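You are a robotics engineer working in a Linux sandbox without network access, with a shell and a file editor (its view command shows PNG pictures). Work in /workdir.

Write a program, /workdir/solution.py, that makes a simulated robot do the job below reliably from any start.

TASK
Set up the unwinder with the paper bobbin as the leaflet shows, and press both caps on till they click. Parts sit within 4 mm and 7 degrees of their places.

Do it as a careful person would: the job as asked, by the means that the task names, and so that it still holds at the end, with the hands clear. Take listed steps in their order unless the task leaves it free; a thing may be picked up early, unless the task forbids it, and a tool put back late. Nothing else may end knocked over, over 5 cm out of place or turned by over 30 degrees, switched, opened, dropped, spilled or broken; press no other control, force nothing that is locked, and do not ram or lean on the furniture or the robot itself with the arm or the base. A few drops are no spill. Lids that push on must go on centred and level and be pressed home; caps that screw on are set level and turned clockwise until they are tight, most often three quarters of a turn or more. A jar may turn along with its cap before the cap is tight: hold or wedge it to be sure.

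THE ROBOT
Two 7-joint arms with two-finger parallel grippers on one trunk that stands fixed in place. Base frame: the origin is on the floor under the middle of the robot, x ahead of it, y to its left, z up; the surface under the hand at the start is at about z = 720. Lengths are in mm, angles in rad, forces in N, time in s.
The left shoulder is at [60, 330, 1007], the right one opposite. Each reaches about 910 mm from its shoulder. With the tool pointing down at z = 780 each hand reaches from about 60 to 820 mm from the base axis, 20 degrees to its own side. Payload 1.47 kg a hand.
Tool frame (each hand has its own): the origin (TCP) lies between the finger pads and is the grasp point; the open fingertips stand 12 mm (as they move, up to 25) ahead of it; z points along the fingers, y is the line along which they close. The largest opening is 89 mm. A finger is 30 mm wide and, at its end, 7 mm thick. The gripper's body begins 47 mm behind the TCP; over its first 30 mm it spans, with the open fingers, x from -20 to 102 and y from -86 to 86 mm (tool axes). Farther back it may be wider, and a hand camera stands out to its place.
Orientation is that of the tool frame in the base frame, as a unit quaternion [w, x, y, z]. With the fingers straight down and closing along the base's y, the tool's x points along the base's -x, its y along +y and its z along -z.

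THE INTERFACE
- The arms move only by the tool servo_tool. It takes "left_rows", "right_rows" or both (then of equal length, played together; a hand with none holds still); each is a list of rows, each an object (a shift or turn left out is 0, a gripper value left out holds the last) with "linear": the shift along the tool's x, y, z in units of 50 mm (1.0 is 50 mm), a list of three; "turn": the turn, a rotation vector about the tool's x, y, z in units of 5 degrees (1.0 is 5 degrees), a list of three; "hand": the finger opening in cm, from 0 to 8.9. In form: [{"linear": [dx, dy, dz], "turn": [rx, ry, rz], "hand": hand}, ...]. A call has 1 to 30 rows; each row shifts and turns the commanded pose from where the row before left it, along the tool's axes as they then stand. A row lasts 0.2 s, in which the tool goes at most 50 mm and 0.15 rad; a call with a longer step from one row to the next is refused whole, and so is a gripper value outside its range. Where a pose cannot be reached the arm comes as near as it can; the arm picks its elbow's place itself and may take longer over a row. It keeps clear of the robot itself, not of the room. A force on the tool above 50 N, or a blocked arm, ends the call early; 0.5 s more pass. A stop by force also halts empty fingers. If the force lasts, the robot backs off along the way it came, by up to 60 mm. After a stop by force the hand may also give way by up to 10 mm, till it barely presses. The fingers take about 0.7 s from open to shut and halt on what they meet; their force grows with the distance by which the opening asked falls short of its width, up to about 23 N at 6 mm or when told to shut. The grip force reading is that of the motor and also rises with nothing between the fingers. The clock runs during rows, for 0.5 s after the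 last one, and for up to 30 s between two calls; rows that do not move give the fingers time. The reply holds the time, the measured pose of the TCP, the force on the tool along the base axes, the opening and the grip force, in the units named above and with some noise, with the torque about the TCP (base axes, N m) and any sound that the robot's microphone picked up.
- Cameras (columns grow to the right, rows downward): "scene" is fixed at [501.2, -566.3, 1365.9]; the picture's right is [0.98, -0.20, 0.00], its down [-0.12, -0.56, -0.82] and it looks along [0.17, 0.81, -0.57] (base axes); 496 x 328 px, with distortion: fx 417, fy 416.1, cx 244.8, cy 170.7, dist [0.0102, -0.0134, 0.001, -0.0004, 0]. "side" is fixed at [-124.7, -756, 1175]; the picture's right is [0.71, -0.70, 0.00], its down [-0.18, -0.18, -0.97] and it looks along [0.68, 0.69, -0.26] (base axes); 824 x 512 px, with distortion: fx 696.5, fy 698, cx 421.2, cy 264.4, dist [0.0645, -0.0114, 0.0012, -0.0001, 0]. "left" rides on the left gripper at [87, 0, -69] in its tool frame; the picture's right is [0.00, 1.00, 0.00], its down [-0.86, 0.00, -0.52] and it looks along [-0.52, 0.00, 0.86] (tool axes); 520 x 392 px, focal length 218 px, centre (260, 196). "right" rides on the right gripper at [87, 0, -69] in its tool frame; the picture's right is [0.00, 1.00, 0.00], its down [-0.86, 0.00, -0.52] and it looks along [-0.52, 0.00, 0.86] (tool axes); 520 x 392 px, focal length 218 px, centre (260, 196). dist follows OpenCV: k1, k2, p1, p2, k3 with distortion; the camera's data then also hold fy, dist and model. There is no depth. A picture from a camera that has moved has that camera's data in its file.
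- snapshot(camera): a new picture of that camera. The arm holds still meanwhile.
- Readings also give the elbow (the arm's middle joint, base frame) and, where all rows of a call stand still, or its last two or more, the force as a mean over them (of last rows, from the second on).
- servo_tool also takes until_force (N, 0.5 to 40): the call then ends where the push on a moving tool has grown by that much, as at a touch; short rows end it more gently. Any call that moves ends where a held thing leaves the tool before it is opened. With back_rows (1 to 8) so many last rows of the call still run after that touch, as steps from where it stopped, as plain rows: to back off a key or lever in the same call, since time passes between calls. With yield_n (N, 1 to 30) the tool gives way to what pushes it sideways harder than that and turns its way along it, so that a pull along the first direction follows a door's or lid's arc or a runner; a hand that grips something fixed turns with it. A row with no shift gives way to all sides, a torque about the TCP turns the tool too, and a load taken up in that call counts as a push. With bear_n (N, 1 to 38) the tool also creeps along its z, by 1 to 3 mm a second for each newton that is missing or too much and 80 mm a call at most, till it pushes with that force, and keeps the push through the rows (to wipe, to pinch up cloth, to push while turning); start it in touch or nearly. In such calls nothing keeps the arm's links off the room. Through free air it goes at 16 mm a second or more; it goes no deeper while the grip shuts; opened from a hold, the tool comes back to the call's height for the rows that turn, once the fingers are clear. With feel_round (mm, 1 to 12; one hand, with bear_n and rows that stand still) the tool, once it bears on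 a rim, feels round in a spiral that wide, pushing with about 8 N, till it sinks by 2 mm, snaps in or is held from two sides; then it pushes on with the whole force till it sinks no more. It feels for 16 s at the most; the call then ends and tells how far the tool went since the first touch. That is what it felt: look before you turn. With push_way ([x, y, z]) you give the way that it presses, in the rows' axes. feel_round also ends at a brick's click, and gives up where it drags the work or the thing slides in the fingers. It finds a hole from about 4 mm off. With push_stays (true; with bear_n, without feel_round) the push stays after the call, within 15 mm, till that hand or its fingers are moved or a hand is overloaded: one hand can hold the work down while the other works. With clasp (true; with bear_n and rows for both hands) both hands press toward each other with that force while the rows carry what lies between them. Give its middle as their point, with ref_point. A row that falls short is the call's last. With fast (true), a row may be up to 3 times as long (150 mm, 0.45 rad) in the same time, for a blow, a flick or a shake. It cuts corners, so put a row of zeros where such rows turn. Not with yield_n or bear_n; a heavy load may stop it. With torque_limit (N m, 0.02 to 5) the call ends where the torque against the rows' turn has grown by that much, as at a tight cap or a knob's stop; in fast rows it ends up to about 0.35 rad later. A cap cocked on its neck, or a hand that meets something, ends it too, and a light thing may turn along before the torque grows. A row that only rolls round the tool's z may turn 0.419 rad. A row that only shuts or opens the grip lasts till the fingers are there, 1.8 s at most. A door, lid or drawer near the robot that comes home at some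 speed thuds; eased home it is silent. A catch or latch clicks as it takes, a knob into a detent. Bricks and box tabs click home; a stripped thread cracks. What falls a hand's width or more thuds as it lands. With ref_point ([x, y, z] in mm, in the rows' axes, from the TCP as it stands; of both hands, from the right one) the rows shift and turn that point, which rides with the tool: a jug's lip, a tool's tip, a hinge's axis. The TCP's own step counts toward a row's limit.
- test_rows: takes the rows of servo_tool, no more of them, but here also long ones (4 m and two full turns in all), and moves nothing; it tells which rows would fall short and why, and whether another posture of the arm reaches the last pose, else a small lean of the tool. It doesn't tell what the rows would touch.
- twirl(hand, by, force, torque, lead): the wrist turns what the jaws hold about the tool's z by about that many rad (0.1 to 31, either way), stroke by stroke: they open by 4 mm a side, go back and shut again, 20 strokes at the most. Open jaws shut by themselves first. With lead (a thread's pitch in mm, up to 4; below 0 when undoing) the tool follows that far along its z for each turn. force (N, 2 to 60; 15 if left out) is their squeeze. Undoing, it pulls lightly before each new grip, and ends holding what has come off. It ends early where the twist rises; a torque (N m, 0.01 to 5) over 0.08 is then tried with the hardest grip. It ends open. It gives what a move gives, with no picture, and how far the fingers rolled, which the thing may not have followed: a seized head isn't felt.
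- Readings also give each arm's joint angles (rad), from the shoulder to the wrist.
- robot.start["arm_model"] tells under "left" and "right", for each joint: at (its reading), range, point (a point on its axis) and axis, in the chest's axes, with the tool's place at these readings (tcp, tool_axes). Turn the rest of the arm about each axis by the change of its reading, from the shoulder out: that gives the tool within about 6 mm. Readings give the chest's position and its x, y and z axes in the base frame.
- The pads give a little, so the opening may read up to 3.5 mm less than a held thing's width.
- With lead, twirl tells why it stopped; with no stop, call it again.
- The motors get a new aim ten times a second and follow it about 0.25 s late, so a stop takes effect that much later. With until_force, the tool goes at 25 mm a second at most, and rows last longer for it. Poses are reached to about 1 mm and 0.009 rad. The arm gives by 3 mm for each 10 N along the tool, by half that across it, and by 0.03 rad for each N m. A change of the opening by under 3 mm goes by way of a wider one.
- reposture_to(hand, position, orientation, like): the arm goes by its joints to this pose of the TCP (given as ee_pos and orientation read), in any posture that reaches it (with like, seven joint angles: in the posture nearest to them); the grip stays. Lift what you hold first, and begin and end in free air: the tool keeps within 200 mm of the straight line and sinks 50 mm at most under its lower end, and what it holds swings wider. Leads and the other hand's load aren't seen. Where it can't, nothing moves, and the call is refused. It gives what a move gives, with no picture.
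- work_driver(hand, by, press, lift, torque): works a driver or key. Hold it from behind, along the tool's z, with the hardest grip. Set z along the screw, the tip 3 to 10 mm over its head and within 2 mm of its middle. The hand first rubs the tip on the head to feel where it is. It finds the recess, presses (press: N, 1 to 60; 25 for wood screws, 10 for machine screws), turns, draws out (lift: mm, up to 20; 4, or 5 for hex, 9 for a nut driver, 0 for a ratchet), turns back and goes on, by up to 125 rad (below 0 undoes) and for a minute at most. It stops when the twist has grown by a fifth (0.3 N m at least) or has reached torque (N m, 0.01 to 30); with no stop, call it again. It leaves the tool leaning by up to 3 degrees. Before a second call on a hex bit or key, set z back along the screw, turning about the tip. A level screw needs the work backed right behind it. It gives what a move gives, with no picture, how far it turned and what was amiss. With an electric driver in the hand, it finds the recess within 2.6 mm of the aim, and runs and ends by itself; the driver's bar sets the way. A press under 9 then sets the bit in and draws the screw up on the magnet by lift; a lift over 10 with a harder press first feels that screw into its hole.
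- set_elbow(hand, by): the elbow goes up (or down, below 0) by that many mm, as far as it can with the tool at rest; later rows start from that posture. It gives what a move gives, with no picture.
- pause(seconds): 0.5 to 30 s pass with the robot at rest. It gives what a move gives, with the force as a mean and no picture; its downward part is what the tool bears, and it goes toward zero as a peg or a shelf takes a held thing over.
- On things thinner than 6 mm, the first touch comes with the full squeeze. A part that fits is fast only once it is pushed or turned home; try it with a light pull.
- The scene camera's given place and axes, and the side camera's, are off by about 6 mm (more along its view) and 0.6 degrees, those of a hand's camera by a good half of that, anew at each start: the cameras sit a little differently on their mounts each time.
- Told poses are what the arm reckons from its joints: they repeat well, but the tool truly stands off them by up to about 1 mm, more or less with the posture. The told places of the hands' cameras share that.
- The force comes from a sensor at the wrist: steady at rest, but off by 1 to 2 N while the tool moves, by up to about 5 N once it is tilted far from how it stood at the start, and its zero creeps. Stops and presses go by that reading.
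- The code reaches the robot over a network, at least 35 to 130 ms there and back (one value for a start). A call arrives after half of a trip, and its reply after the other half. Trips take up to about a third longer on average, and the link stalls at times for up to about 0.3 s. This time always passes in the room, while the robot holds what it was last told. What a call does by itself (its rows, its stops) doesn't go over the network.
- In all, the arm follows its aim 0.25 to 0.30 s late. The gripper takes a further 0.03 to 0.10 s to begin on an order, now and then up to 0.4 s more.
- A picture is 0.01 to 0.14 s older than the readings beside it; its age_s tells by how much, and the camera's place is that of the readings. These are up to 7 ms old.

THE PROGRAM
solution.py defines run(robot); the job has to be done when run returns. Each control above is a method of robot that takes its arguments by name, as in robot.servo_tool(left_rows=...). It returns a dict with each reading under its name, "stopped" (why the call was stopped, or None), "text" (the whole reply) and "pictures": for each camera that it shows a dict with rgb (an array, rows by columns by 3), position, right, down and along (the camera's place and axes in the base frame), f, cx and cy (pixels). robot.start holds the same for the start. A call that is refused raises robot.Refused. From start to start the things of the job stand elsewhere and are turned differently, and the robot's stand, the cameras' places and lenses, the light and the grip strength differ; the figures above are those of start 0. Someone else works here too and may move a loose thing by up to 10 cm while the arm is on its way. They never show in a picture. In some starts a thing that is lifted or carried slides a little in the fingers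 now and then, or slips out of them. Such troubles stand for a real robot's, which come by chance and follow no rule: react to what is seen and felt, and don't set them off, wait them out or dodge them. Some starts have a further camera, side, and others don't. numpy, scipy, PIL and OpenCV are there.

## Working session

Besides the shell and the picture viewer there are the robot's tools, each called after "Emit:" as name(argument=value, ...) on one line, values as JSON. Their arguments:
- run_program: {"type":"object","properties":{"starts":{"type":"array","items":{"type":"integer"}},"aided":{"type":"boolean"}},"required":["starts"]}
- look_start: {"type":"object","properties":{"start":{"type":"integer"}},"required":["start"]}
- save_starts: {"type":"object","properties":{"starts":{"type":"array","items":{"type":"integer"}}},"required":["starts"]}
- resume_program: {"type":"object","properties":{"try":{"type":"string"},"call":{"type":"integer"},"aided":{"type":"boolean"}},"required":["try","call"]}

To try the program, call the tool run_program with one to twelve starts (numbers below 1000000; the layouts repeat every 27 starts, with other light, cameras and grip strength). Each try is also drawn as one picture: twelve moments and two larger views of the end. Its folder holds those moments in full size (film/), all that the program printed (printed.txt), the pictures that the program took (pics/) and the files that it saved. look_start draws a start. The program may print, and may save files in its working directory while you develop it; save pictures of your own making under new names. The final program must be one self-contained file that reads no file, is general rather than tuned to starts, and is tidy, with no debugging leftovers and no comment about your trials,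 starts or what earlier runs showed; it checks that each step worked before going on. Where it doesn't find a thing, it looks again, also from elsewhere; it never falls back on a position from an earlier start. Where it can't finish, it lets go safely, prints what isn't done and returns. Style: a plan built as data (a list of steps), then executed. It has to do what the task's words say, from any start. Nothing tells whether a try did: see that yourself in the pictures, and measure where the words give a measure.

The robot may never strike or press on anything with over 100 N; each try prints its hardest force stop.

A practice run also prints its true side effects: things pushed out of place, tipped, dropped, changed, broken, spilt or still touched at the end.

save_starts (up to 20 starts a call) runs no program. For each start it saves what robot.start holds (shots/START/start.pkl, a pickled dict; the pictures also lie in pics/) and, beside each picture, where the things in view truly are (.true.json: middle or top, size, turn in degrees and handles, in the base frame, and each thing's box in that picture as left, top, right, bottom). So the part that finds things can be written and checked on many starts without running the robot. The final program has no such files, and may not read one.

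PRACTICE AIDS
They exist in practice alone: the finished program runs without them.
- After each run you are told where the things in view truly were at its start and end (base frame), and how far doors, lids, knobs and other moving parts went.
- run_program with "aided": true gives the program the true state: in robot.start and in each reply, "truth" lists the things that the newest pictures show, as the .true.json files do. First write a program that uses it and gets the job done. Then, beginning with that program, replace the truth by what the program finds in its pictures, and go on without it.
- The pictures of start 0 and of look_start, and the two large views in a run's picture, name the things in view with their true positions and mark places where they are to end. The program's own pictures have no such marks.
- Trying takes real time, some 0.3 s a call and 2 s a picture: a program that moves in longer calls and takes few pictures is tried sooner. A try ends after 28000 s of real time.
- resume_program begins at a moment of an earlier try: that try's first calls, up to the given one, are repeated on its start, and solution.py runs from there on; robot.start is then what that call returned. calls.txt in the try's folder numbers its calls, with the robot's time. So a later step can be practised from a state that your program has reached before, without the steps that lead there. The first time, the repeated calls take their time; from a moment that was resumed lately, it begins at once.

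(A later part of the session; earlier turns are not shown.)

```bash
cd /workdir && cat src/c_vision.py
```

```text
# ---------------------------------------------------------------- seeing

def pixels_at(image, where, how=cv2.INTER_LINEAR):
    where = np.asarray(where, np.float32)
    return cv2.remap(image, where[..., 0], where[..., 1], how, borderMode=cv2.BORDER_REPLICATE)


class View:
    """A hand camera's picture, with the tool's pose and opening at that time."""

    def __init__(self, picture, tool, width, mount=MOUNT, table_colour=None):
        self.tool, self.width, self.mount = tool, width, mount
        self.focal = picture["f"]
        self.centre = np.array([picture["cx"], picture["cy"]]) - 0.5
        self.size = np.array(picture["rgb"].shape[1::-1])
        rgb = cv2.GaussianBlur(picture["rgb"][..., :3].astype(np.float32), (0, 0), 0.6)
        self.channels = rgb @ np.array([[0.3, 0.3, 0.3], [1, -1, 0], [0.5, 0.5, -1]], np.float32).T
        log = np.log(rgb + 6)
        self.tint = np.dstack([log[..., 0] - log[..., 1], log[..., 2] - log[..., 1], log[..., 1]])
        gripper = np.zeros(rgb.shape[:2], np.uint8)
        for solid in fingers(width) + PALM:
            corners = carry(inverse(mount), solid.skin)
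            corners = self.project(corners[corners[:, 2] > 20]).round().astype(np.int32)
            cv2.fillConvexPoly(gripper, cv2.convexHull(corners), 1)
        self.free = (1 - cv2.dilate(gripper, np.ones((5, 5), np.uint8))).astype(np.float32)
        red, blue, _ = cv2.split(self.tint)
        green = (red < -0.06) & (blue < 0) & (red + blue < -0.22) & (self.free > 0)
        enough = green.sum() > 8000 or table_colour is None
        self.table_colour = np.median(self.tint[green], axis=0) if enough else table_colour
        self.maps = {"dark": np.clip(2.2 - 0.45 * np.log(rgb.mean(2) + 10), 0, 1) * 1.5}

    @property
    def camera(self):
        return self.tool @ self.mount

    def project(self, points):
        """Pixels of points given in the camera's frame."""
        return points[..., :2] / np.maximum(points[..., 2:], 1) * self.focal + self.centre

    def inside(self, where):
        return ((where > 4) & (where < self.size - 5)).all(-1)

    def at_height(self, pixel, z):
        eye = self.camera[:3, 3]
        ray = self.camera[:3, :3] @ np.r_[(pixel - self.centre) / self.focal, 1]
        return eye + ray * (z - eye[2]) / ray[2]

    def colour(self, name):
        """For each pixel, the chance that it has that colour."""
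        if name not in self.maps:
            tint = self.tint - self.table_colour
            odds = {}
            for other, (mean, spread) in COLOURS.items():
                squares = (((tint - np.float32(mean)) / np.float32(spread)) ** 2).sum(2)
                odds[other] = (1 + squares / 5) ** -4 / np.float32(np.prod(spread) ** 0.5)
            total = sum(odds.values()) + np.float32(0.005)
            for other in COLOURS:
                self.maps[other] = odds[other] / (total - odds.get(ALIKE.get(other), 0))
        return self.maps[name]

    def edges(self, where, normals, reach, colour=None, brightness=1.0):
        """How far along each normal the edge lies, and how strong it is.

        With a colour it is where that colour ends, otherwise any change, brightness counting as told.
        """
        steps = np.arange(-reach - 1, reach + 1.01, 0.25)
        lines = where[:, None] + steps[:, None] * normals[:, None]
        along = normals[:, None, ::-1] * (1, -1)
        image = self.channels if colour is None else self.colour(colour)
        profile = sum(pixels_at(image, lines + k * along, cv2.INTER_CUBIC) for k in (-1, 0, 1)) / 3
        change, steps = profile[:, 4:] - profile[:, :-4], steps[2:-2]
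        if colour is None:
            change[..., 0] *= np.reshape(brightness, (-1, 1))
            change = np.linalg.norm(change, axis=2)
        else:
            change = 50 * np.maximum(-change, 0)
        peaks = (change[:, 1:-1] >= change[:, :-2]) & (change[:, 1:-1] > change[:, 2:])
        merit = peaks * np.sqrt(change[:, 1:-1]) * np.exp(-0.5 * (steps[1:-1] / reach) ** 2)
        best, rows = merit.argmax(1) + 1, np.arange(len(where))
        before, top, after = (change[rows, best + k] for k in (-1, 0, 1))
        between = np.clip(0.5 * (before - after) / np.minimum(before - 2 * top + after, -1e-6), -1, 1)
        return steps[best] + 0.25 * between, np.where(merit.max(1) > 0, top, 0)


def outline_points(view, solid, seen, spacing):
    """Points of a solid's outline, in its own frame, and their outward normals in the picture.

    seen is the solid's pose in the camera's frame.
    """
    ends = solid.outline(inverse(seen)[:3, 3])
    flat = view.project(carry(seen, ends))
    ways = flat[:, 1] - flat[:, 0]
    lengths = np.clip(np.linalg.norm(ways, axis=1), 1e-6, 900)
    run = np.cumsum(lengths)
    marks = np.arange(spacing / 2, run[-1] if len(run) else 0, spacing)
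    i = np.searchsorted(run, marks)
    points = ends[i, 1] + ((run[i] - marks) / lengths[i])[:, None] * (ends[i, 0] - ends[i, 1])
    normals = ways[i, ::-1] * (1, -1) / np.linalg.norm(ways[i], axis=1, keepdims=True)
    outward = flat[i, 0] - flat.mean((0, 1))
    return points, normals * np.sign((outward * normals).sum(1, keepdims=True))


class Outline:
    """Some solids in one view. seen(x) gives their pose in the camera's frame for the unknowns x."""

    def __init__(self, view, solids, colour, seen, others=()):
        self.view, self.solids, self.colour, self.seen = view, solids, colour, seen
        self.screens = [(solid, inverse(view.mount)) for solid in fingers(view.width) + PALM]
        self.screens += [(solid, inverse(view.camera) @ pose) for solid, pose in others]

    def shown(self, points, screens=()):
        """Which points, given in the camera's frame, nothing hides."""
        keep = self.view.inside(self.view.project(points))
        for solid, pose in [*self.screens, *screens]:
            back = inverse(pose)
            keep &= ~solid.hides(back[:3, 3], carry(back, points), 1.0)
        return keep

    def measure(self, x, reach):
        rough, seen, found = reach > 4, self.seen(x), []
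        for solid in self.solids:
            if rough and solid.shiny:
                continue
            points, normals = outline_points(self.view, solid, seen, 2.5)
            keep = self.shown(carry(seen, points), [(other, seen) for other in self.solids if other is not solid])
            found.append(np.c_[points, normals, np.full(len(points), 0.08 if solid.shiny else 0.5)][keep])
        found = np.concatenate(found)
        return found[:, :3], found[:, 3:5], (self.colour if rough else None), found[:, 5]


class FingerOutline:
    """The open fingers in one view. seen(x) gives the tool's pose in the camera's frame."""

    def __init__(self, view, seen):
        self.view, self.seen = view, seen

    def measure(self, x, reach):
        points, along, out = finger_marks(self.view.width)
        flat, ahead, outside = (self.view.project(carry(self.seen(x), points + d)) for d in (0, along, out))
        normals = (ahead - flat)[:, ::-1] * (1, -1)
        normals *= np.sign(((outside - flat) * normals).sum(1, keepdims=True))
        return points, normals / np.linalg.norm(normals, axis=1, keepdims=True), ("dark" if reach > 3 else None), 1.0


def fit(outlines, start, spread, reaches):
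    """Changes the unknowns until the outlines lie on the pictures' edges.

    spread tells how well each is known beforehand. Gives them with the share of points that agree.
    """
    start = np.array(start, float)
    x, pull = start.copy(), (0.6 / np.array(spread, float)) ** 2
    agreeing = []
    for reach in reaches:
        slopes, misses, strengths = [], [], []
        for outline in outlines:
            points, normals, colour, brightness = outline.measure(x, reach)
            if len(points):
                flat, *moved = (outline.view.project(carry(outline.seen(x + step), points))
                                for step in np.r_[[0 * x], 0.01 * np.eye(len(x))])
                miss, strength = outline.view.edges(flat, normals, reach, colour, brightness)
                slopes.append((((np.array(moved) - flat) * normals).sum(2) / 0.01).T)
                misses.append(miss)
                strengths.append(strength)
        if sum(map(len, misses)) < 10:
            return start, 0.0
        slope, miss, strength = map(np.concatenate, (slopes, misses, strengths))
        step = np.zeros(len(x))
        for scale in (reach, reach / 2, reach / 3, reach / 4):
            weight = np.clip(strength / 8, 0, 1) ** 2 / (1 + ((miss - slope @ step) / scale) ** 2) ** 2
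            step = np.linalg.solve(slope.T @ (weight[:, None] * slope) + np.diag(pull),
                                   slope.T @ (weight * miss) - pull * (x - start))
        x = x + step
        agreeing = (np.abs(miss - slope @ step) < 0.8) & (strength > 4)
    return x, float(np.mean(agreeing))


def attitudes(part, widest=90, pitches=(0,)):
    """The yaws and pitches to try in a search for a part."""
    fine = 5 if part.radius > 40 else 9
    return [(yaw, pitch) for pitch in pitches for yaw in
            (np.arange(-widest, widest + 1, fine) if pitch == 0 else np.arange(0, 360 if pitch < 90 else 1, 3 * fine))]


def search(view, part, level, tiles, turns):
    """Likely poses of a part whose lowest point is at a level, turned by one of the (yaw, pitch) pairs.

    tiles are the middles (x, y) of the 40 mm squares to look in.
    """
    colour = cv2.GaussianBlur(view.colour(part.colour), (0, 0), 1.0)
    soft = cv2.GaussianBlur(view.channels, (0, 0), 0.8) * np.float32([0.7, 1, 1])
    back = inverse(view.camera)
    grid = np.array([(x, y, 0) for x in np.arange(-19, 20, 2.5) for y in np.arange(-19, 20, 2.5)])
    patch = cv2.blur(colour * view.free, (7, 7))
    found = []
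    for x, y in tiles:
        probes = view.project(carry(back, grid + (x, y, level + part.radius)))[None]
        if (pixels_at(patch, probes) * view.inside(probes)).max() < 0.2:
            continue
        for yaw, pitch in turns:
            pose = standing(x, y, level + part.height(pitch), yaw, pitch)
            seen = back @ pose
            spacing = (2 * part.radius + part.length) * view.focal / max(seen[2, 3], 50) / 20
            points, normals = outline_points(view, part.solid, seen, spacing)
            flat = view.project(carry(seen, points) + (grid @ back[:3, :3].T)[:, None])
            shown = view.inside(flat) * pixels_at(view.free, flat)
            inner, core = flat - 2.5 * normals, (flat + flat.mean(1, keepdims=True)) / 2
            step = np.linalg.norm(pixels_at(soft, flat - 1.7 * normals) - pixels_at(soft, flat + 1.7 * normals), axis=2)
            merit = (2 * step / (step + 12) + np.sqrt(pixels_at(colour, core) * pixels_at(colour, inner))) / 3
            merit = (merit * shown).sum(1) / np.maximum(shown.sum(1), 0.75 * len(points))
            found.append((merit.max(), shift(*grid[merit.argmax()]) @ pose))
    poses = []
    for _, pose in sorted(found, key=lambda entry: -entry[0]):
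        if len(poses) < 10 and all(apart(pose, other) > 8 or abs(pose[:3, 1] @ other[:3, 1]) < 0.94 for other in poses):
            poses.append(pose)
    return poses


def settle(views, part, pose, others=(), free=False, reaches=(3, 3, 2, 2, 1.5)):
    """The pose of a part that best fits the views near the given one, and how well it fits, up to 1.

    Unless it is free, the part only slides and turns on its level.
    """
    def moved(x):
        return shift(*pose[:3, 3] + x[:3]) @ turn(*x[3:]) @ shift(*-pose[:3, 3]) @ pose

    outlines = [Outline(view, [part.solid], part.colour, lambda x, back=inverse(view.camera): back @ moved(x), others)
                for view in views]
    x, _ = fit(outlines, np.zeros(6), (8, 8, 4, 8, 8, 15) if free else (8, 8, 0.15, 0.01, 0.01, 15), reaches)
    qualities = sorted(support(outline, x) * filled(outline, part, x) for outline in outlines)
    return moved(x), qualities[-2:][0]


def support(outline, x):
    """How well edges bear an outline out on all of its sides, up to 1."""
    points, normals, _, _ = outline.measure(x, 2)
    if len(points) < 10:
        return 0.0
    miss, strength = outline.view.edges(outline.view.project(carry(outline.seen(x), points)), normals, 2, None, 0.7)
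    agreement = strength ** 2 / (strength ** 2 + 25) * np.exp(-0.5 * (miss / 0.8) ** 2)
    main = np.linalg.eigh(normals.T @ normals)[1].T
    weights = np.clip(np.r_[main, -main] @ normals.T - 0.6, 0, 1)
    return float(np.prod((weights @ agreement + 0.03) / (weights.sum(1) + 0.2)) ** 0.35)


def filled(outline, part, x):
    """How well the colour inside a part's outline suits the part, up to 1."""
    points = carry(outline.seen(x), part.filling)
    shown = outline.shown(points)
    if shown.mean() < 0.25:
        return 0.0
    colour = pixels_at(outline.view.colour(part.colour), outline.view.project(points[shown])[None])
    return min(1.0, float(np.sqrt(colour).mean()) / 0.7)


def locate(view, part, level, tiles, turns, others=()):
    """The distinct poses in which a part may rest on a level, with their fit, the best first."""
    found = [settle([view], part, pose, others, free=abs(pose[2, 1]) > 0.1)
             for pose in search(view, part, level, tiles, turns)]
    poses = []
    for pose, quality in sorted(found, key=lambda entry: -entry[1]):
        if all(apart(pose, other) > max(25, 0.8 * part.radius) for other, _ in poses):
            poses.append((pose, quality))
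    return poses


def resting(part, pose, level):
    """The nearest pose in which a part rests on its rim or on a face."""
    x, y, _, yaw, pitch = place_of(pose)
    pitch = 90 * round(pitch / 90)
    return standing(x, y, level + part.height(pitch), yaw, pitch)


def pin_down(views, part, guesses, others):
    """A part's pose from several views and some guesses at it, and how well it fits, up to 1.

    A pose in which it rests level on the table or a tray is preferred to one that fits about as well.
    """
    found = [settle(views, part, guess, others, True, reaches) for guess in guesses
             for reaches in ((3, 3, 3, 2, 2, 1.5), (9, 6, 4, 3, 2, 2, 1.5))]
    pose, quality = max(found, key=lambda entry: entry[1])
    found = [(pose, 0.8 * quality)]
    found += [settle(views, part, resting(part, rough, level), others) for rough in (pose, guesses[0])
              for level in (TRAY, TABLE) if apart(resting(part, rough, level), rough) < 6]
    return max(found, key=lambda entry: entry[1])


def round_about(pose):
    return [pose[:2, 3] + (x, y) for x in (-20, 20) for y in (-20, 20)]


def hollowness(view, part, pose):
    """How strongly a view speaks for a cap's hole being in its +y face; below zero if it speaks against."""
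    eye = carry(inverse(pose), view.camera[:3, 3])
    rings = [[(r * math.cos(angle), math.copysign(part.length / 2, eye[1]), r * math.sin(angle))
              for angle in np.arange(0, 6.2, 0.4)] for r in part.radius * np.array([0.06, 0.16, 0.26, 0.62])]
    flat = view.project(carry(inverse(view.camera) @ pose, rings))
    *middle, rest = pixels_at(view.tint, flat)[..., 2]
    darker = min(np.percentile(np.median(rest) - np.array(middle), 85), 0.6)
    return float((darker - 0.15) * (eye[1] / np.linalg.norm(eye)) ** 3 * pixels_at(view.free, flat).min())


def right_way_round(views, part, pose):
    """The pose, turned end for end if the views show that a cap's hole is in its other face."""
    wrong = part.cap and sum(hollowness(view, part, pose) for view in views) < -0.005
    return pose @ turn(z=180) if wrong else pose


def silhouette(view, solid, pose):
    flat = view.project(carry(inverse(view.camera) @ pose, solid.points))
    mask = np.zeros(view.free.shape, np.uint8)
    return cv2.fillConvexPoly(mask, cv2.convexHull(np.clip(16 * flat, -1e5, 1e5).astype(np.int32)), 1, shift=4)


def stand_guess(view):
    """The stand's rough place (x, y, z, yaw) from the largest blue patch, or None."""
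    blue = view.colour("blue") * view.free
    count, _, stats, middles = cv2.connectedComponentsWithStats((blue > 0.5).astype(np.uint8))
    if count < 2 or stats[1:, 4].max() < 600:
        return None
    middle = view.at_height(middles[1 + stats[1:, 4].argmax()], TABLE + 30)
    gain = (blue - 0.4) * view.free

    def merit(place):
        return gain[sum(silhouette(view, solid, standing(*place)) for solid in STAND_BODY) > 0].sum()

    def climb(place):
        for size in (8, 4, 2, 1):
            steps = [sign * size * axis for axis in np.eye(4)[[0, 1, 3]] for sign in (-1, 1)]
            while merit(better := max((place + step for step in steps), key=merit)) > merit(place):
                place = better
        return place

    return max((climb(np.array([middle[0] + 25, middle[1] - 20, TABLE, yaw])) for yaw in (-40, 0, 40)), key=merit)


def calibrate(views, place):
    """The stand's place and the camera's true mount from several views of the stand and the fingers."""
    outlines = []
    for view in views:
        outlines.append(FingerOutline(view, lambda x: inverse(MOUNT @ nudge(x[4:]))))
        outlines.append(Outline(view, STAND, "blue", lambda x, tool=view.tool:
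                                inverse(tool @ MOUNT @ nudge(x[4:])) @ standing(*x[:4])))
    x, share = fit(outlines, np.r_[place, np.zeros(6)], (30, 30, 0.4, 10, 2, 2, 3, 0.12, 0.12, 0.12),
                   (16, 16, 12, 8, 6, 4, 3, 2, 2, 2))
    return x[:4], MOUNT @ nudge(x[4:]), share


def wall_beside(view, stand):
    """The y at which the table ends on the left of the stand, or as far as it is seen."""
    ys = np.arange(stand[1, 3] + 100, stand[1, 3] + 800, 4)
    points = np.array([(x, y, TABLE) for y in ys for x in stand[0, 3] + np.arange(-120, 180, 10)])
    flat = view.project(carry(inverse(view.camera), points)).reshape(len(ys), -1, 2)
    green = (pixels_at(view.colour("green"), flat) * view.inside(flat)).mean(1)
    return float(ys[np.cumsum(green - 0.3).argmax()])


def refit(view, part, pose, spread, starts, others=()):
    """A part's pose near the given one, tried from several nudges of it, and how well it fits, up to 1."""
    outline = Outline(view, [part.solid], part.colour, lambda x: inverse(view.camera) @ pose @ nudge(x), others)
    found = []
    for start in starts:
        x, _ = fit([outline], start, spread, (4, 4, 3, 2, 2, 1.5))
        found.append((support(outline, x) * filled(outline, part, x), x))
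    quality, x = max(found, key=lambda entry: entry[0] / (1 + np.abs(entry[1]).sum() / 100))
    return pose @ nudge(x), quality


def seen_in_hand(view, part, expected, on_faces, others):
    """The pose of a held part that may have slid from the expected one, and how well it fits, up to 1."""
    if on_faces:
        pace = min(5.5, part.radius / 5)
        slides = [(pace * x, 0, pace * z, 0, 0, 0) for x in range(-3, 4) for z in range(-3, 2)]
        return refit(view, part, expected, (3, 0.5, 3, 1, 0.01, 1), [np.zeros(6), *slides], others)
    tips, spread = ((-25, 0, 25), 0.3) if part.cap else ((-20, -10, 0, 10, 20), 4)
    slides = [(0, y, z, tip, 0, 0) for y in (-4, 0, 4) for z in (-9, -6, -3, 0) for tip in tips]
    seen, quality = refit(view, part, expected, (0.4, 3, 3, spread, 0.01, 1), slides, others)
    # One view tells distance poorly, and a part does not slide along its level axis.
    ray, axis = (seen - view.camera)[:3, 3], expected[:3, 1]
    return shift(*-ray * ((seen - expected)[:3, 3] @ axis) / (ray @ axis)) @ seen, quality


def is_bare(view, spot, radius):
    """Whether nothing but the table is seen round a spot (x, y)."""
    points = [(r * math.cos(a), r * math.sin(a), 0) for r in np.linspace(0, radius, 6) for a in np.arange(0, 6.3, 0.2)]
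    flat = view.project(carry(inverse(view.camera) @ shift(*spot, TABLE), points))[None]
    return (pixels_at(view.colour("green") * view.free, flat) * view.inside(flat) > 0.3).mean() > 0.985
```

```bash
cd /workdir && cat src/d_arm.py src/e_plan.py
```

```text
# ---------------------------------------------------------------- the arms

DOWN = turn(x=180)


def facing(tilt, yaw=0.0):
    """The tool's turn with the camera on the far side and the fingers tilted away from the robot."""
    return turn(z=yaw) @ turn(y=-tilt) @ DOWN


def looking(target, distance, tool_turn):
    """The tool's pose with which the camera looks at a point from that far."""
    return shift(*np.subtract(target, carry(tool_turn @ MOUNT, (0, 0, distance)))) @ tool_turn


def bearing(tool):
    """The tool's turn as a tilt away from straight down (about x and y) and a twist of the wrist."""
    axis = np.cross((0, 0, -1), tool[:3, 2])
    tilt = axis * math.degrees(math.atan2(np.linalg.norm(axis), -tool[2, 2])) / max(np.linalg.norm(axis), 1e-9)
    return np.r_[tilt[:2], place_of(turn(*-tilt) @ tool @ DOWN)[3]]


def handy(tool):
    """Whether the fingers point downward and the wrist is well short of the end of its twist."""
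    return tool[2, 2] < -0.4 and abs(bearing(tool)[2]) < 140


def halfway(a, b):
    """The pose between two tool poses, on the side on which the wrist can twist from one to the other."""
    x, y, twist = (bearing(a) + bearing(b)) / 2
    return shift(*(a + b)[:3, 3] / 2) @ turn(x, y) @ turn(z=twist) @ DOWN


def raised(pose, z):
    return shift(z=max(0.0, z - pose[2, 3])) @ pose


class Linkage:
    """An arm's joints, as the robot describes them."""

    def __init__(self, start, side):
        model = start["arm_model"][side]
        chest, tool = shift(*start["chest position"]), shift(*model["tcp"])
        chest[:3, :3] = Rotation.from_matrix(np.transpose(start["chest axes"])).as_matrix()
        tool[:3, :3] = Rotation.from_matrix(np.transpose(model["tool_axes"])).as_matrix()
        self.at, self.limits, self.tool = np.array(model["at"]), np.array(model["range"]), chest @ tool
        self.points = carry(chest, model["point"])
        self.axes = np.array(model["axis"]) @ chest[:3, :3].T

    def forward(self, joints):
        """The tool's pose and how it changes with each joint."""
        pose, points, axes = np.eye(4), [], []
        for point, axis, angle in zip(self.points, self.axes, np.degrees(joints - self.at)):
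            points.append(carry(pose, point))
            axes.append(pose[:3, :3] @ axis)
            pose = pose @ shift(*point) @ turn(*axis * angle) @ shift(*-point)
        tool = pose @ self.tool
        return tool, np.c_[np.cross(axes, tool[:3, 3] - points) / 300, axes].T

    def solve(self, pose):
        """Joint angles for a pose, with the elbow up, and the arm's play there: 0 if it is out of reach."""
        x, y, _ = pose[:3, 3] - self.points[0]
        joints = np.array([math.atan2(y, x) * self.axes[0, 2], 0.6, 0, 1.4, 0, 1.0, 0])
        low, high = self.limits.T
        for count in range(60):
            tool, slopes = self.forward(joints)
            miss = np.r_[(pose - tool)[:3, 3] / 300, tool[:3, :3] @ np.radians(turn_between(tool, pose))]
            undo = slopes.T @ np.linalg.inv(slopes @ slopes.T + (1e-4 + 0.02 * miss @ miss) * np.eye(6))
            twist = joints * (0, 0, 0.5, 0, 0.25, 0, 0.1) * (count < 40)
            change = undo @ miss - (np.eye(7) - undo @ slopes) @ twist
            joints = np.clip(joints + change / max(1, np.abs(change).max() / 0.4), low, high)
            if np.abs(change).max() < 1e-3:
                break
        if np.linalg.norm(miss) > 0.005:
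            return joints, 0.0
        stretch = np.linalg.svd(slopes, compute_uv=False)[-1]
        return joints, float(min(stretch / 0.2, (joints - low).min() / 0.4, (high - joints).min() / 0.4))

    def play(self, *poses):
        """The least play at some poses, up to 1."""
        least = 1.0
        for pose in poses:
            least = min(least, self.solve(pose)[1]) if least > 0 else 0.0
        return least


class Arm:
    """One arm with its gripper and camera. aim is the pose that it was last told to take."""

    def __init__(self, robot, side):
        self.robot, self.side = robot, side
        self.linkage = Linkage(robot.start, side)
        self.mount, self.table_colour = MOUNT, None
        self.stand = None       # the stand's pose as this arm finds it
        self.clicked = False
        self.read(robot.start)
        self.aim = self.pose

    def read(self, reply):
        w, x, y, z = reply[f"{self.side}_orientation"]
        self.pose = shift(*reply[f"{self.side}_ee_pos"])
        self.pose[:3, :3] = Rotation.from_quat([x, y, z, w]).as_matrix()
        self.force = np.array(reply[f"{self.side}_ft_force"])
        self.width = reply[f"{self.side}_gripper_width"]
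        self.joints = np.array(reply[f"{self.side}_joint angles"])
        self.stopped = reply["stopped"]
        self.clicked |= any(line.startswith("heard") and ("snap" in line or "click" in line)
                            for line in reply["text"].splitlines())
        log_reply(self, reply)  #dbg

    def line(self, poses, step):
        """Poses at most a step apart on straight lines from the aim through the given ones."""
        return [pose for start, goal in zip([self.aim, *poses], poses) for pose in between(start, goal, step)]

    def play(self, path, opening=None, **options):
        """Takes one row to each pose. Tells whether the arm got through without a stop."""
        for first in range(0, len(path), 30):
            poses = [self.aim] + path[first:first + 30]
            rows = [{"linear": ((inverse(a) @ b)[:3, 3] / 50).tolist(), "turn": (turn_between(a, b) / 5).tolist()}
                    for a, b in zip(poses, poses[1:])]
            if opening is not None and first == 0:
                rows[0]["hand"] = min(opening, OPEN) / 10
            self.read(self.robot.servo_tool(**{f"{self.side}_rows": rows}, **options))
            self.aim = self.pose if self.stopped else poses[-1]
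            if self.stopped:
                if "left the tool" in self.stopped:
                    self.rest()
                    self.aim = self.pose
                    raise Lost("it slipped out of the fingers")
                return False
        return True

    def move(self, *poses, step=35.0, opening=None):
        """Goes through free air on straight lines and comes to rest."""
        goal = poses[-1]
        if not self.play(self.line(poses, step) + [goal] * 2, opening):
            raise Trouble(f"the {self.side} arm was {self.stopped}")
        if apart(self.pose, goal) > 2.5: note('not arrived', self.pose[:3, 3] - goal[:3, 3], turn_between(self.pose, goal))  #dbg
        if apart(self.pose, goal) > 8 or np.linalg.norm(turn_between(self.pose, goal)) > 5:
            self.ease_off()
            self.aim = self.pose
            raise Trouble(f"the {self.side} arm did not get where it was sent")

    def ease_off(self):
        """Takes the aim back to where the hand is, so that it presses on nothing."""
        self.play(self.line([self.pose], 35) + [self.pose])

    def overhead(self, pose, z):
        """The pose raised to that height, and drawn in toward the shoulder if it is out of reach there."""
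        above = raised(pose, z)
        inward = np.r_[self.linkage.points[0, :2] - pose[:2, 3], 0]
        options = [shift(*inward * share) @ above for share in np.arange(0, 0.25, 0.025)]
        return next((option for option in options if self.linkage.play(option) > 0.5), above)

    def swing(self, pose):
        """Goes by the joints to a pose high in free air, and takes the elbow-up posture there."""
        x, y, z, w = Rotation.from_matrix(pose[:3, :3]).as_quat().tolist()
        try:
            self.read(self.robot.reposture_to(hand=self.side, position=pose[:3, 3].tolist(), orientation=[w, x, y, z],
                                              like=self.linkage.solve(pose)[0].tolist()))
        except self.robot.Refused as refusal:
            note('refused', refusal)  #dbg
            self.move(pose)
        self.aim = self.pose if self.stopped else pose
        if self.stopped:
            raise Trouble(f"the {self.side} arm was {self.stopped}")

    def feel(self, pose, force, step=1.0):
        """Creeps toward a pose till it meets that force, and eases off. Gives how far short of the pose it ends.

        The arm is soft: to press with a force, it must aim about 1 mm past the touch for each N.
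        """
        if self.play(self.line([pose], step) + [pose], until_force=force) and apart(self.pose, pose) > 2:
            self.ease_off()
        return apart(self.pose, pose)

    def along(self, distance):
        """The aim, moved along the shafts."""
        return shift(*self.stand[:3, 1] * distance) @ self.aim

    def push(self, distance, force, step):
        return self.feel(self.along(distance), force, step)

    def rest(self):
        self.play([self.aim] * 3)

    def grip(self, opening):
        self.play([self.aim], opening)

    def retreat(self, distance):
        self.move(self.aim @ shift(z=-distance), step=10)

    def look(self):
        picture = self.robot.snapshot(camera=self.side)
        log_view(self, picture)  #dbg
        view = View(picture["pictures"][self.side], self.pose, self.width, self.mount, self.table_colour)
        self.table_colour = view.table_colour
        return view


# ---------------------------------------------------------------- grips
# A grip is given in the part's frame, with the tool coming from +z.

SIDEWAYS = turn(z=-90) @ DOWN
ALL_ROUND = tuple(range(0, 360, 20))


@dataclass(frozen=True, eq=False)
class Grip:
    pose: np.ndarray
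    width: float
    tilts: tuple = (0,)     # the turns about the part's axis with which it may be picked, the best first
    slack: float = 12.0     # the fingers come that much wider
    floor: float = 4.0      # and keep that far above what the part lies on
    pitch: float = 0.0      # a part that is put down is let go at that pitch

    @property
    def on_faces(self):
        return abs(self.pose[1, 1]) > 0.9

    @property
    def for_flat(self):
        """Whether it is meant for a part that lies on its +y face."""
        return self.tilts is ALL_ROUND


def corner(y, z, lean, width):
    """The tool's pose astride the y axis, leaning along it, with the fingertips' leading corners at (y, z)."""
    return shift(0, y, z) @ turn(x=lean) @ SIDEWAYS @ shift(16, 0, -fingertip(width))


def by_faces(part, clear):
    """The fingers on a part's two faces, their tips that far from its axis."""
    tilts = (25, 35, 15, 45, 5, 55, -5, -15, -25, -35)
    return Grip(shift(z=clear + fingertip(part.length)) @ DOWN, part.length, tilts, slack=20)


def by_rim(part, inset):
    """The fingers across a part's diameter, that far back from the face that goes on first."""
    grips = []
    for lean, tilt in sorted(product((0, 5, 10, 15, 20, 25), (0, 8, 15, 25)), key=lambda pair: pair[0] + 1.5 * pair[1]):
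        dip = 32 * math.sin(math.radians(lean))
        depth = min(13.0, part.radius - 5 - dip - (part.radius + 13) * math.sin(math.radians(tilt)))
        if depth + dip * min(part.length / 64, 0.5) >= 2.5:
            pose = corner(part.length / 2 - inset, -depth, lean, 2 * part.radius)
            grips.append(Grip(pose, 2 * part.radius, tuple(dict.fromkeys((tilt, -tilt)))))
    return grips + from_flat(part, inset)


def from_flat(part, inset, leans=(45, 55, 35), pitch=0):
    """The fingers across the diameter of a part that lies on its face, their corners that far above the table."""
    return [Grip(corner(part.length / 2 - inset, 0, lean, 2 * part.radius), 2 * part.radius, ALL_ROUND, floor=0.5, pitch=pitch)
            for lean in leans]


def by_wall(part, lean, side, pitch):
    """One finger on the rim of a wide part that lies on its face, and the other with its corner in the bore."""
    half = 0.27 * part.bore
    inner, slope = math.sqrt(part.bore ** 2 / 4 - half ** 2), math.radians(2 * lean)
    width = part.radius - inner
    pose = corner(half * math.sin(slope) - part.length / 2, -half * math.cos(slope), lean, width)
    return Grip(shift(x=side * (inner + width / 2 + 1)) @ pose, width, ALL_ROUND, 0.45 * part.bore, 1.0, pitch)


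def for_moving(part):
    """Grips from all sides that serve to move a part that stands on its rim."""
    if part.radius > 40:
        deep, shallow = by_faces(part, part.radius - 30), by_faces(part, part.radius - 18)
        return [deep, replace(shallow, tilts=(*shallow.tilts, 64), slack=9)]
    grips = []
    for tilt, quarter in product((0, 20, 35, 50, 62), range(4)):
        width = 2 * part.radius if quarter % 2 else part.length
        bite = (part.radius - 4) / (math.sin(math.radians(tilt)) + math.cos(math.radians(tilt)))
        pose = turn(z=90 * quarter) @ facing(tilt) @ shift(max(0, 16 - bite), 0, min(bite, 12) - fingertip(width))
        grips.append(Grip(pose, width, slack=9, floor=2.0))
    return grips


def for_raising(part):
    """Grips that serve to turn a part that lies on its face on to its rim, and others that only move it."""
    if part.radius > 40:
        return [by_wall(part, lean, side, pitch) for lean, pitch in ((45, 0), (35, 0), (60, -90)) for side in (1, -1)]
    grips = []
    for lean, pitch in ((55, 20), (45, 15)) if part.length > part.radius else ():
        back, down = 32 * math.cos(math.radians(lean)), 32 * math.sin(math.radians(lean))
        z = down - part.radius + (2.5 - (1 + back) * math.sin(math.radians(pitch))) / math.cos(math.radians(pitch))
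        pose = corner(part.length / 2 - 1, z, lean, 2 * part.radius)
        grips.append(Grip(pose, 2 * part.radius, ALL_ROUND, floor=-1.0, pitch=-pitch))
    return grips + from_flat(part, 2.0, (75, 60, 45, 30), -90)


# ---------------------------------------------------------------- the plan

@dataclass(frozen=True, eq=False)
class Step:
    """Puts a part on a shaft. seat is the y, in the stand's frame, where its leading face belongs."""
    part: Part
    shaft: Shaft
    seat: float
    grips: list
    side: str               # the arm of choice, and the side of the stand where the part waits
    short: float = 0.0      # fingers on its faces must stop that far before the seat
    regrip: Grip = None     # they go on from there with this grip; without one they push it home

    def place(self, face):
        """The part's pose in the stand's frame with its leading face at that y."""
        return shift(self.shaft.x, face - self.part.length / 2, self.shaft.z)

    @property
    def ledges(self):
        """The y of each edge that the held part has to get over."""
        if self.part is BOBBIN:
            return [self.seat - HUB.length]
        return [y for y in (self.shaft.tip, self.shaft.step) if y < self.seat - self.short - 4]


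PLAN = [
    Step(DISC, AXLE, 0.0, [by_faces(DISC, 9.0), *from_flat(DISC, 1.5)], "left", 16.0, by_faces(DISC, 15.5)),
    Step(FLANGE, AXLE, -9.0, [by_faces(FLANGE, 28.0)], "left"),
    Step(HUB, AXLE, -18.0, by_rim(HUB, 8.0), "right"),
    Step(BOBBIN, AXLE, -18.0, [by_faces(BOBBIN, 23.0)], "right", 17.0),
    Step(FLANGE, AXLE, -63.0, [by_faces(FLANGE, 28.0)], "left", 13.0),
    Step(AXLE_CAP, AXLE, -74.2, by_rim(AXLE_CAP, 3.0), "right"),
    Step(ROLLER, PIN, -9.4, by_rim(ROLLER, 15.0), "left"),
    Step(PIN_CAP, PIN, -72.2, by_rim(PIN_CAP, 2.0), "right"),
]
BEFORE_TIP = 7.0
HOVER = 70.0


# ---------------------------------------------------------------- finding a way

@dataclass(eq=False)
class Loose:
    """A part that is not yet put on. Unless it is known, the pose is only where it last was."""
    part: Part
    pose: np.ndarray
    known: bool = True

    @property
    def flat(self):
        return abs(self.pose[2, 1]) > 0.7

    @property
    def ends(self):
        """Its pose with either face leading: first a cap's open face, else the one that looks most toward +y."""
        ends = [standing(*place_of(self.pose @ turn(z=half))) for half in (0, 180)]
        return ends if self.part.cap else sorted(ends, key=lambda pose: -pose[1, 1])

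    @property
    def floor(self):
        return min(TRAY, carry(self.pose, self.part.solid.points)[:, 2].min())


@dataclass
class Way:
    """How one arm picks a part and where it takes it: on to its shaft, or to a spot on the table."""
    arm: Arm
    thing: Loose
    place: np.ndarray           # the part's pose, turned as the grip needs it
    grip: Grip
    roll: float = 0.0           # its turn about the shaft
    spot: np.ndarray = None     # the part's pose where it is let go on the table, turned as the grip needs it
    rest: np.ndarray = None     # and the thing's pose once it has come to rest there

    @property
    def tool(self):
        return self.place @ self.grip.pose

    @property
    def opening(self):
        return self.grip.width + self.grip.slack


def choose(options):
    """Of (play, option) pairs, the first with full play, else the one with the most."""
    best = (0.0, None)
    for entry in options:
        best = max(best, entry, key=lambda entry: entry[0])
        if best[0] >= 1:
            break
    return best if best[0] > 0.2 else (0.0, None)


class Bench:
    """What is known to stand on the bench, and the planning round it."""

    def __init__(self, stand, wall):
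        self.stand, self.wall = stand, wall
        self.mounted = []       # the steps that are done
        self.loose = []
        self.failed = []        # the ways that ended in trouble

    def fixed(self):
        return ([(solid, self.stand) for solid in STAND]
                + [(step.part.solid, self.stand @ step.place(step.seat)) for step in self.mounted])

    def lying(self, *but):
        return [(thing.part.solid, thing.pose) for thing in self.loose if thing.known and thing not in but]

    def obstacles(self, *but):
        return self.fixed() + self.lying(*but)

    def is_vacant(self, part, pose):
        """Whether a part could be there, rather than it being something that is known already."""
        return all(solid.distance(carry(inverse(place) @ pose, part.filling)).min() > -2 for solid, place in self.obstacles())

    def in_sight(self, part, pose, eye):
        points = carry(pose, part.filling)
        hidden = [solid.hides(carry(inverse(place), eye), carry(inverse(place), points), 0)
                  for solid, place in self.obstacles() if apart(place, pose) > 8]
        return np.any(hidden, axis=0).mean() < 0.4

    def is_open(self, arm, tool, obstacles, opening=OPEN):
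        """Whether the empty hand can come down to a pose with room to spare."""
        return (lowest(tool, opening) > TABLE + 50 and arm.linkage.play(tool) > 0.5
                and all(self.room(shift(z=z) @ tool, opening, obstacles) > 20 for z in (0, 50, 100)))

    def is_across(self, arm, tool):
        """Whether a pose is so far over that the other arm may be in the way."""
        return tool[1, 3] < -80 if arm.side == "left" else tool[1, 3] > self.stand[1, 3] + 80

    def room(self, tool, opening, obstacles):
        """How far the hand keeps from the obstacles and from the wall."""
        solids = fingers(opening) + BODY
        reach = max(carry(tool, hand_points(opening))[:, 1].max(), carry(tool, (0, 0, -250))[1] + 80)
        return min(gap(solids, tool, obstacles), self.wall - 15 - reach)

    def pick_play(self, way):
        """The arm's play at a pick, up to 1; 0 if the hand has no room there."""
        tool, obstacles = way.tool, self.obstacles(way.thing)
        hover = tool @ shift(z=-HOVER)
        if not handy(tool) or lowest(tool, way.opening) < way.thing.floor + way.grip.floor:
            return 0.0
        if any(self.room(pose, way.opening, obstacles) < 3 for pose in (tool, tool @ shift(z=-35), hover)):
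            return 0.0
        if self.lift(way.thing.part, inverse(way.grip.pose), tool, way.grip.width, obstacles) is None:
            return 0.0
        failed = [other.tool for other in self.failed if other.arm is way.arm and apart(other.place, way.place) < 10]
        doubts = (self.is_across(way.arm, tool) + max(0, len(failed) - 1)
                  + sum(np.linalg.norm(turn_between(tool, other)) < 4 for other in failed))
        return way.arm.linkage.play(tool, hover) * 0.75 ** doubts

    def picks(self, arm, thing, grip, ends):
        """The best way to pick a part with a grip, with its play."""
        ways = [Way(arm, thing, end @ turn(y=-tilt), grip) for end in ends for tilt in grip.tilts
                if (end[2, 1] < -0.7 if grip.for_flat else not thing.flat)]
        ways.sort(key=lambda way: abs(bearing(way.tool)[2]) if grip.for_flat else 0)
        return choose((self.pick_play(way), way) for way in ways)

    def put_play(self, way, step, obstacles):
        """The arm's play along the shaft; 0 if the hand or the part has no room there."""
        grip, short = (step.regrip, 0) if step.regrip and way.grip.on_faces else (way.grip, step.short * way.grip.on_faces)
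        first, last = (self.stand @ step.place(face) @ turn(y=-way.roll) for face in (step.shaft.tip - BEFORE_TIP, step.seat - short))
        tools, opening = [first @ way.grip.pose, last @ grip.pose, last @ grip.pose @ shift(z=-30)], grip.width + 6
        if (gap([step.part.solid], first, obstacles) < 5 or lowest(tools[0], opening) < TABLE + 25
                or any(self.room(tool, opening, obstacles) < 5 for tool in tools)
                or any(self.room(tool, grip.width + 2.5, self.fixed()) < 1 for tool in tools)):
            return 0.0
        return way.arm.linkage.play(*tools[:2])

    def direct(self, arms, step, thing):
        """A way to take a part straight to its shaft, or None."""
        def options():
            ends = thing.ends[:1] if step.part.cap else thing.ends
            for end, arm, grip in product(ends, sorted(arms, key=lambda arm: arm.side != step.side), step.grips):
                play, way = self.picks(arm, thing, grip, [end])
                if way is not None:
                    puts = [replace(way, roll=roll) for roll in (25, 35, 15, 45, 55, 65, 75)]
                    later, way = choose((self.put_play(put, step, self.lying(thing)), put) for put in puts)
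                    yield min(play, later), way

        return choose(options())[1]

    def would_serve(self, arms, step, thing, moved, pose):
        """Whether a thing would have a direct way if it, or another one, were moved to a pose."""
        before, moved.pose = moved.pose, pose
        way = self.direct(arms, step, thing)
        moved.pose = before
        return way is not None

    def picks_to_move(self, arms, thing):
        grips = for_raising(thing.part) if thing.flat else for_moving(thing.part)
        picks = [self.picks(arm, thing, grip, thing.ends) for grip in grips for arm in arms]
        return [way for _, way in sorted(picks, key=lambda entry: -entry[0])[:8] if way is not None]

    def puts(self, way, spots):
        """The ways to go on from a pick to one of the spots (x, y)."""
        part, obstacles, pitch = way.thing.part, self.obstacles(way.thing), way.grip.pitch
        rolls = (25, 0) if way.grip.on_faces and part.radius > 40 else (0,)
        back = turn(z=180 if way.place[:3, 1] @ way.thing.pose[:3, 1] < 0 else 0)
        for (x, y), yaw, roll in product(spots, (0, 180, -30, 150, 30, 210, -60, 120, 60, 240, -90, 90), rolls):
            spot = standing(x, y, TABLE + part.height(pitch), yaw, pitch) @ turn(y=-roll)
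            tool = spot @ way.grip.pose
            if (handy(tool) and not self.is_across(way.arm, tool)
                    and lowest(tool, way.opening) > TABLE + 1 and gap([part.solid], spot, obstacles) > 20
                    and all(self.room(pose, way.opening, obstacles) > 20 for pose in (tool, tool @ shift(z=-70)))
                    and way.arm.linkage.play(tool, shift(z=80) @ tool) > 0.6):
                yield replace(way, spot=spot, rest=resting(part, spot @ back, TABLE))

    def aside(self, picks, spots, serves):
        """A way to put a part down at one of the spots such that serves(its pose there) holds, or None."""
        return next((way for pick in picks for way in islice(self.puts(pick, spots), 0, 30, 3) if serves(way.rest)), None)

    def lift(self, part, held, tool, width, obstacles):
        """The way out for a part at a pick: straight up if that is free, else first sideways. None if there is none."""
        least = min(2.0, gap([part.solid], tool @ held, obstacles) - 2)
        ways = (-tool[:3, 2] * (1, 1, 0.3), np.array([0, -1, 0.1]), np.array([-1, 0, 0.1]))
        for distance, way in [(0, ways[0]), *product((30, 60, 90), ways)]:
            out = shift(*way * distance / np.linalg.norm(way)) @ tool
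            if all(gap([part.solid], pose @ held, obstacles) > least and self.room(pose, width, obstacles) > 2
                   for pose in between(tool, out, 15) + between(out, shift(z=120) @ out, 20)):
                return out
        return None

    def route(self, arm, part, held, start, goal):
        """The corners of the lowest way between two tool poses on which the hand and its part keep clear."""
        obstacles = self.obstacles()

        def at(tool, underside):
            bottom = min(carry(tool @ held, part.solid.points)[:, 2].min(), lowest(tool, arm.width))
            return arm.overhead(tool, tool[2, 3] + underside - bottom)

        def clear(tool):
            margin = min(15, 3 + min(apart(tool, start), apart(tool, goal)) / 4)
            return min(gap([part.solid], tool @ held, obstacles), self.room(tool, arm.width, obstacles)) > margin

        for underside in np.arange(TRAY + 45, TRAY + 200, 12):
            corners = [at(tool, underside) for tool in (start, halfway(start, goal), goal)]
            if all(clear(tool) for a, b in zip(corners, corners[1:]) for tool in between(a, b, 20)):
                break
        return corners
```

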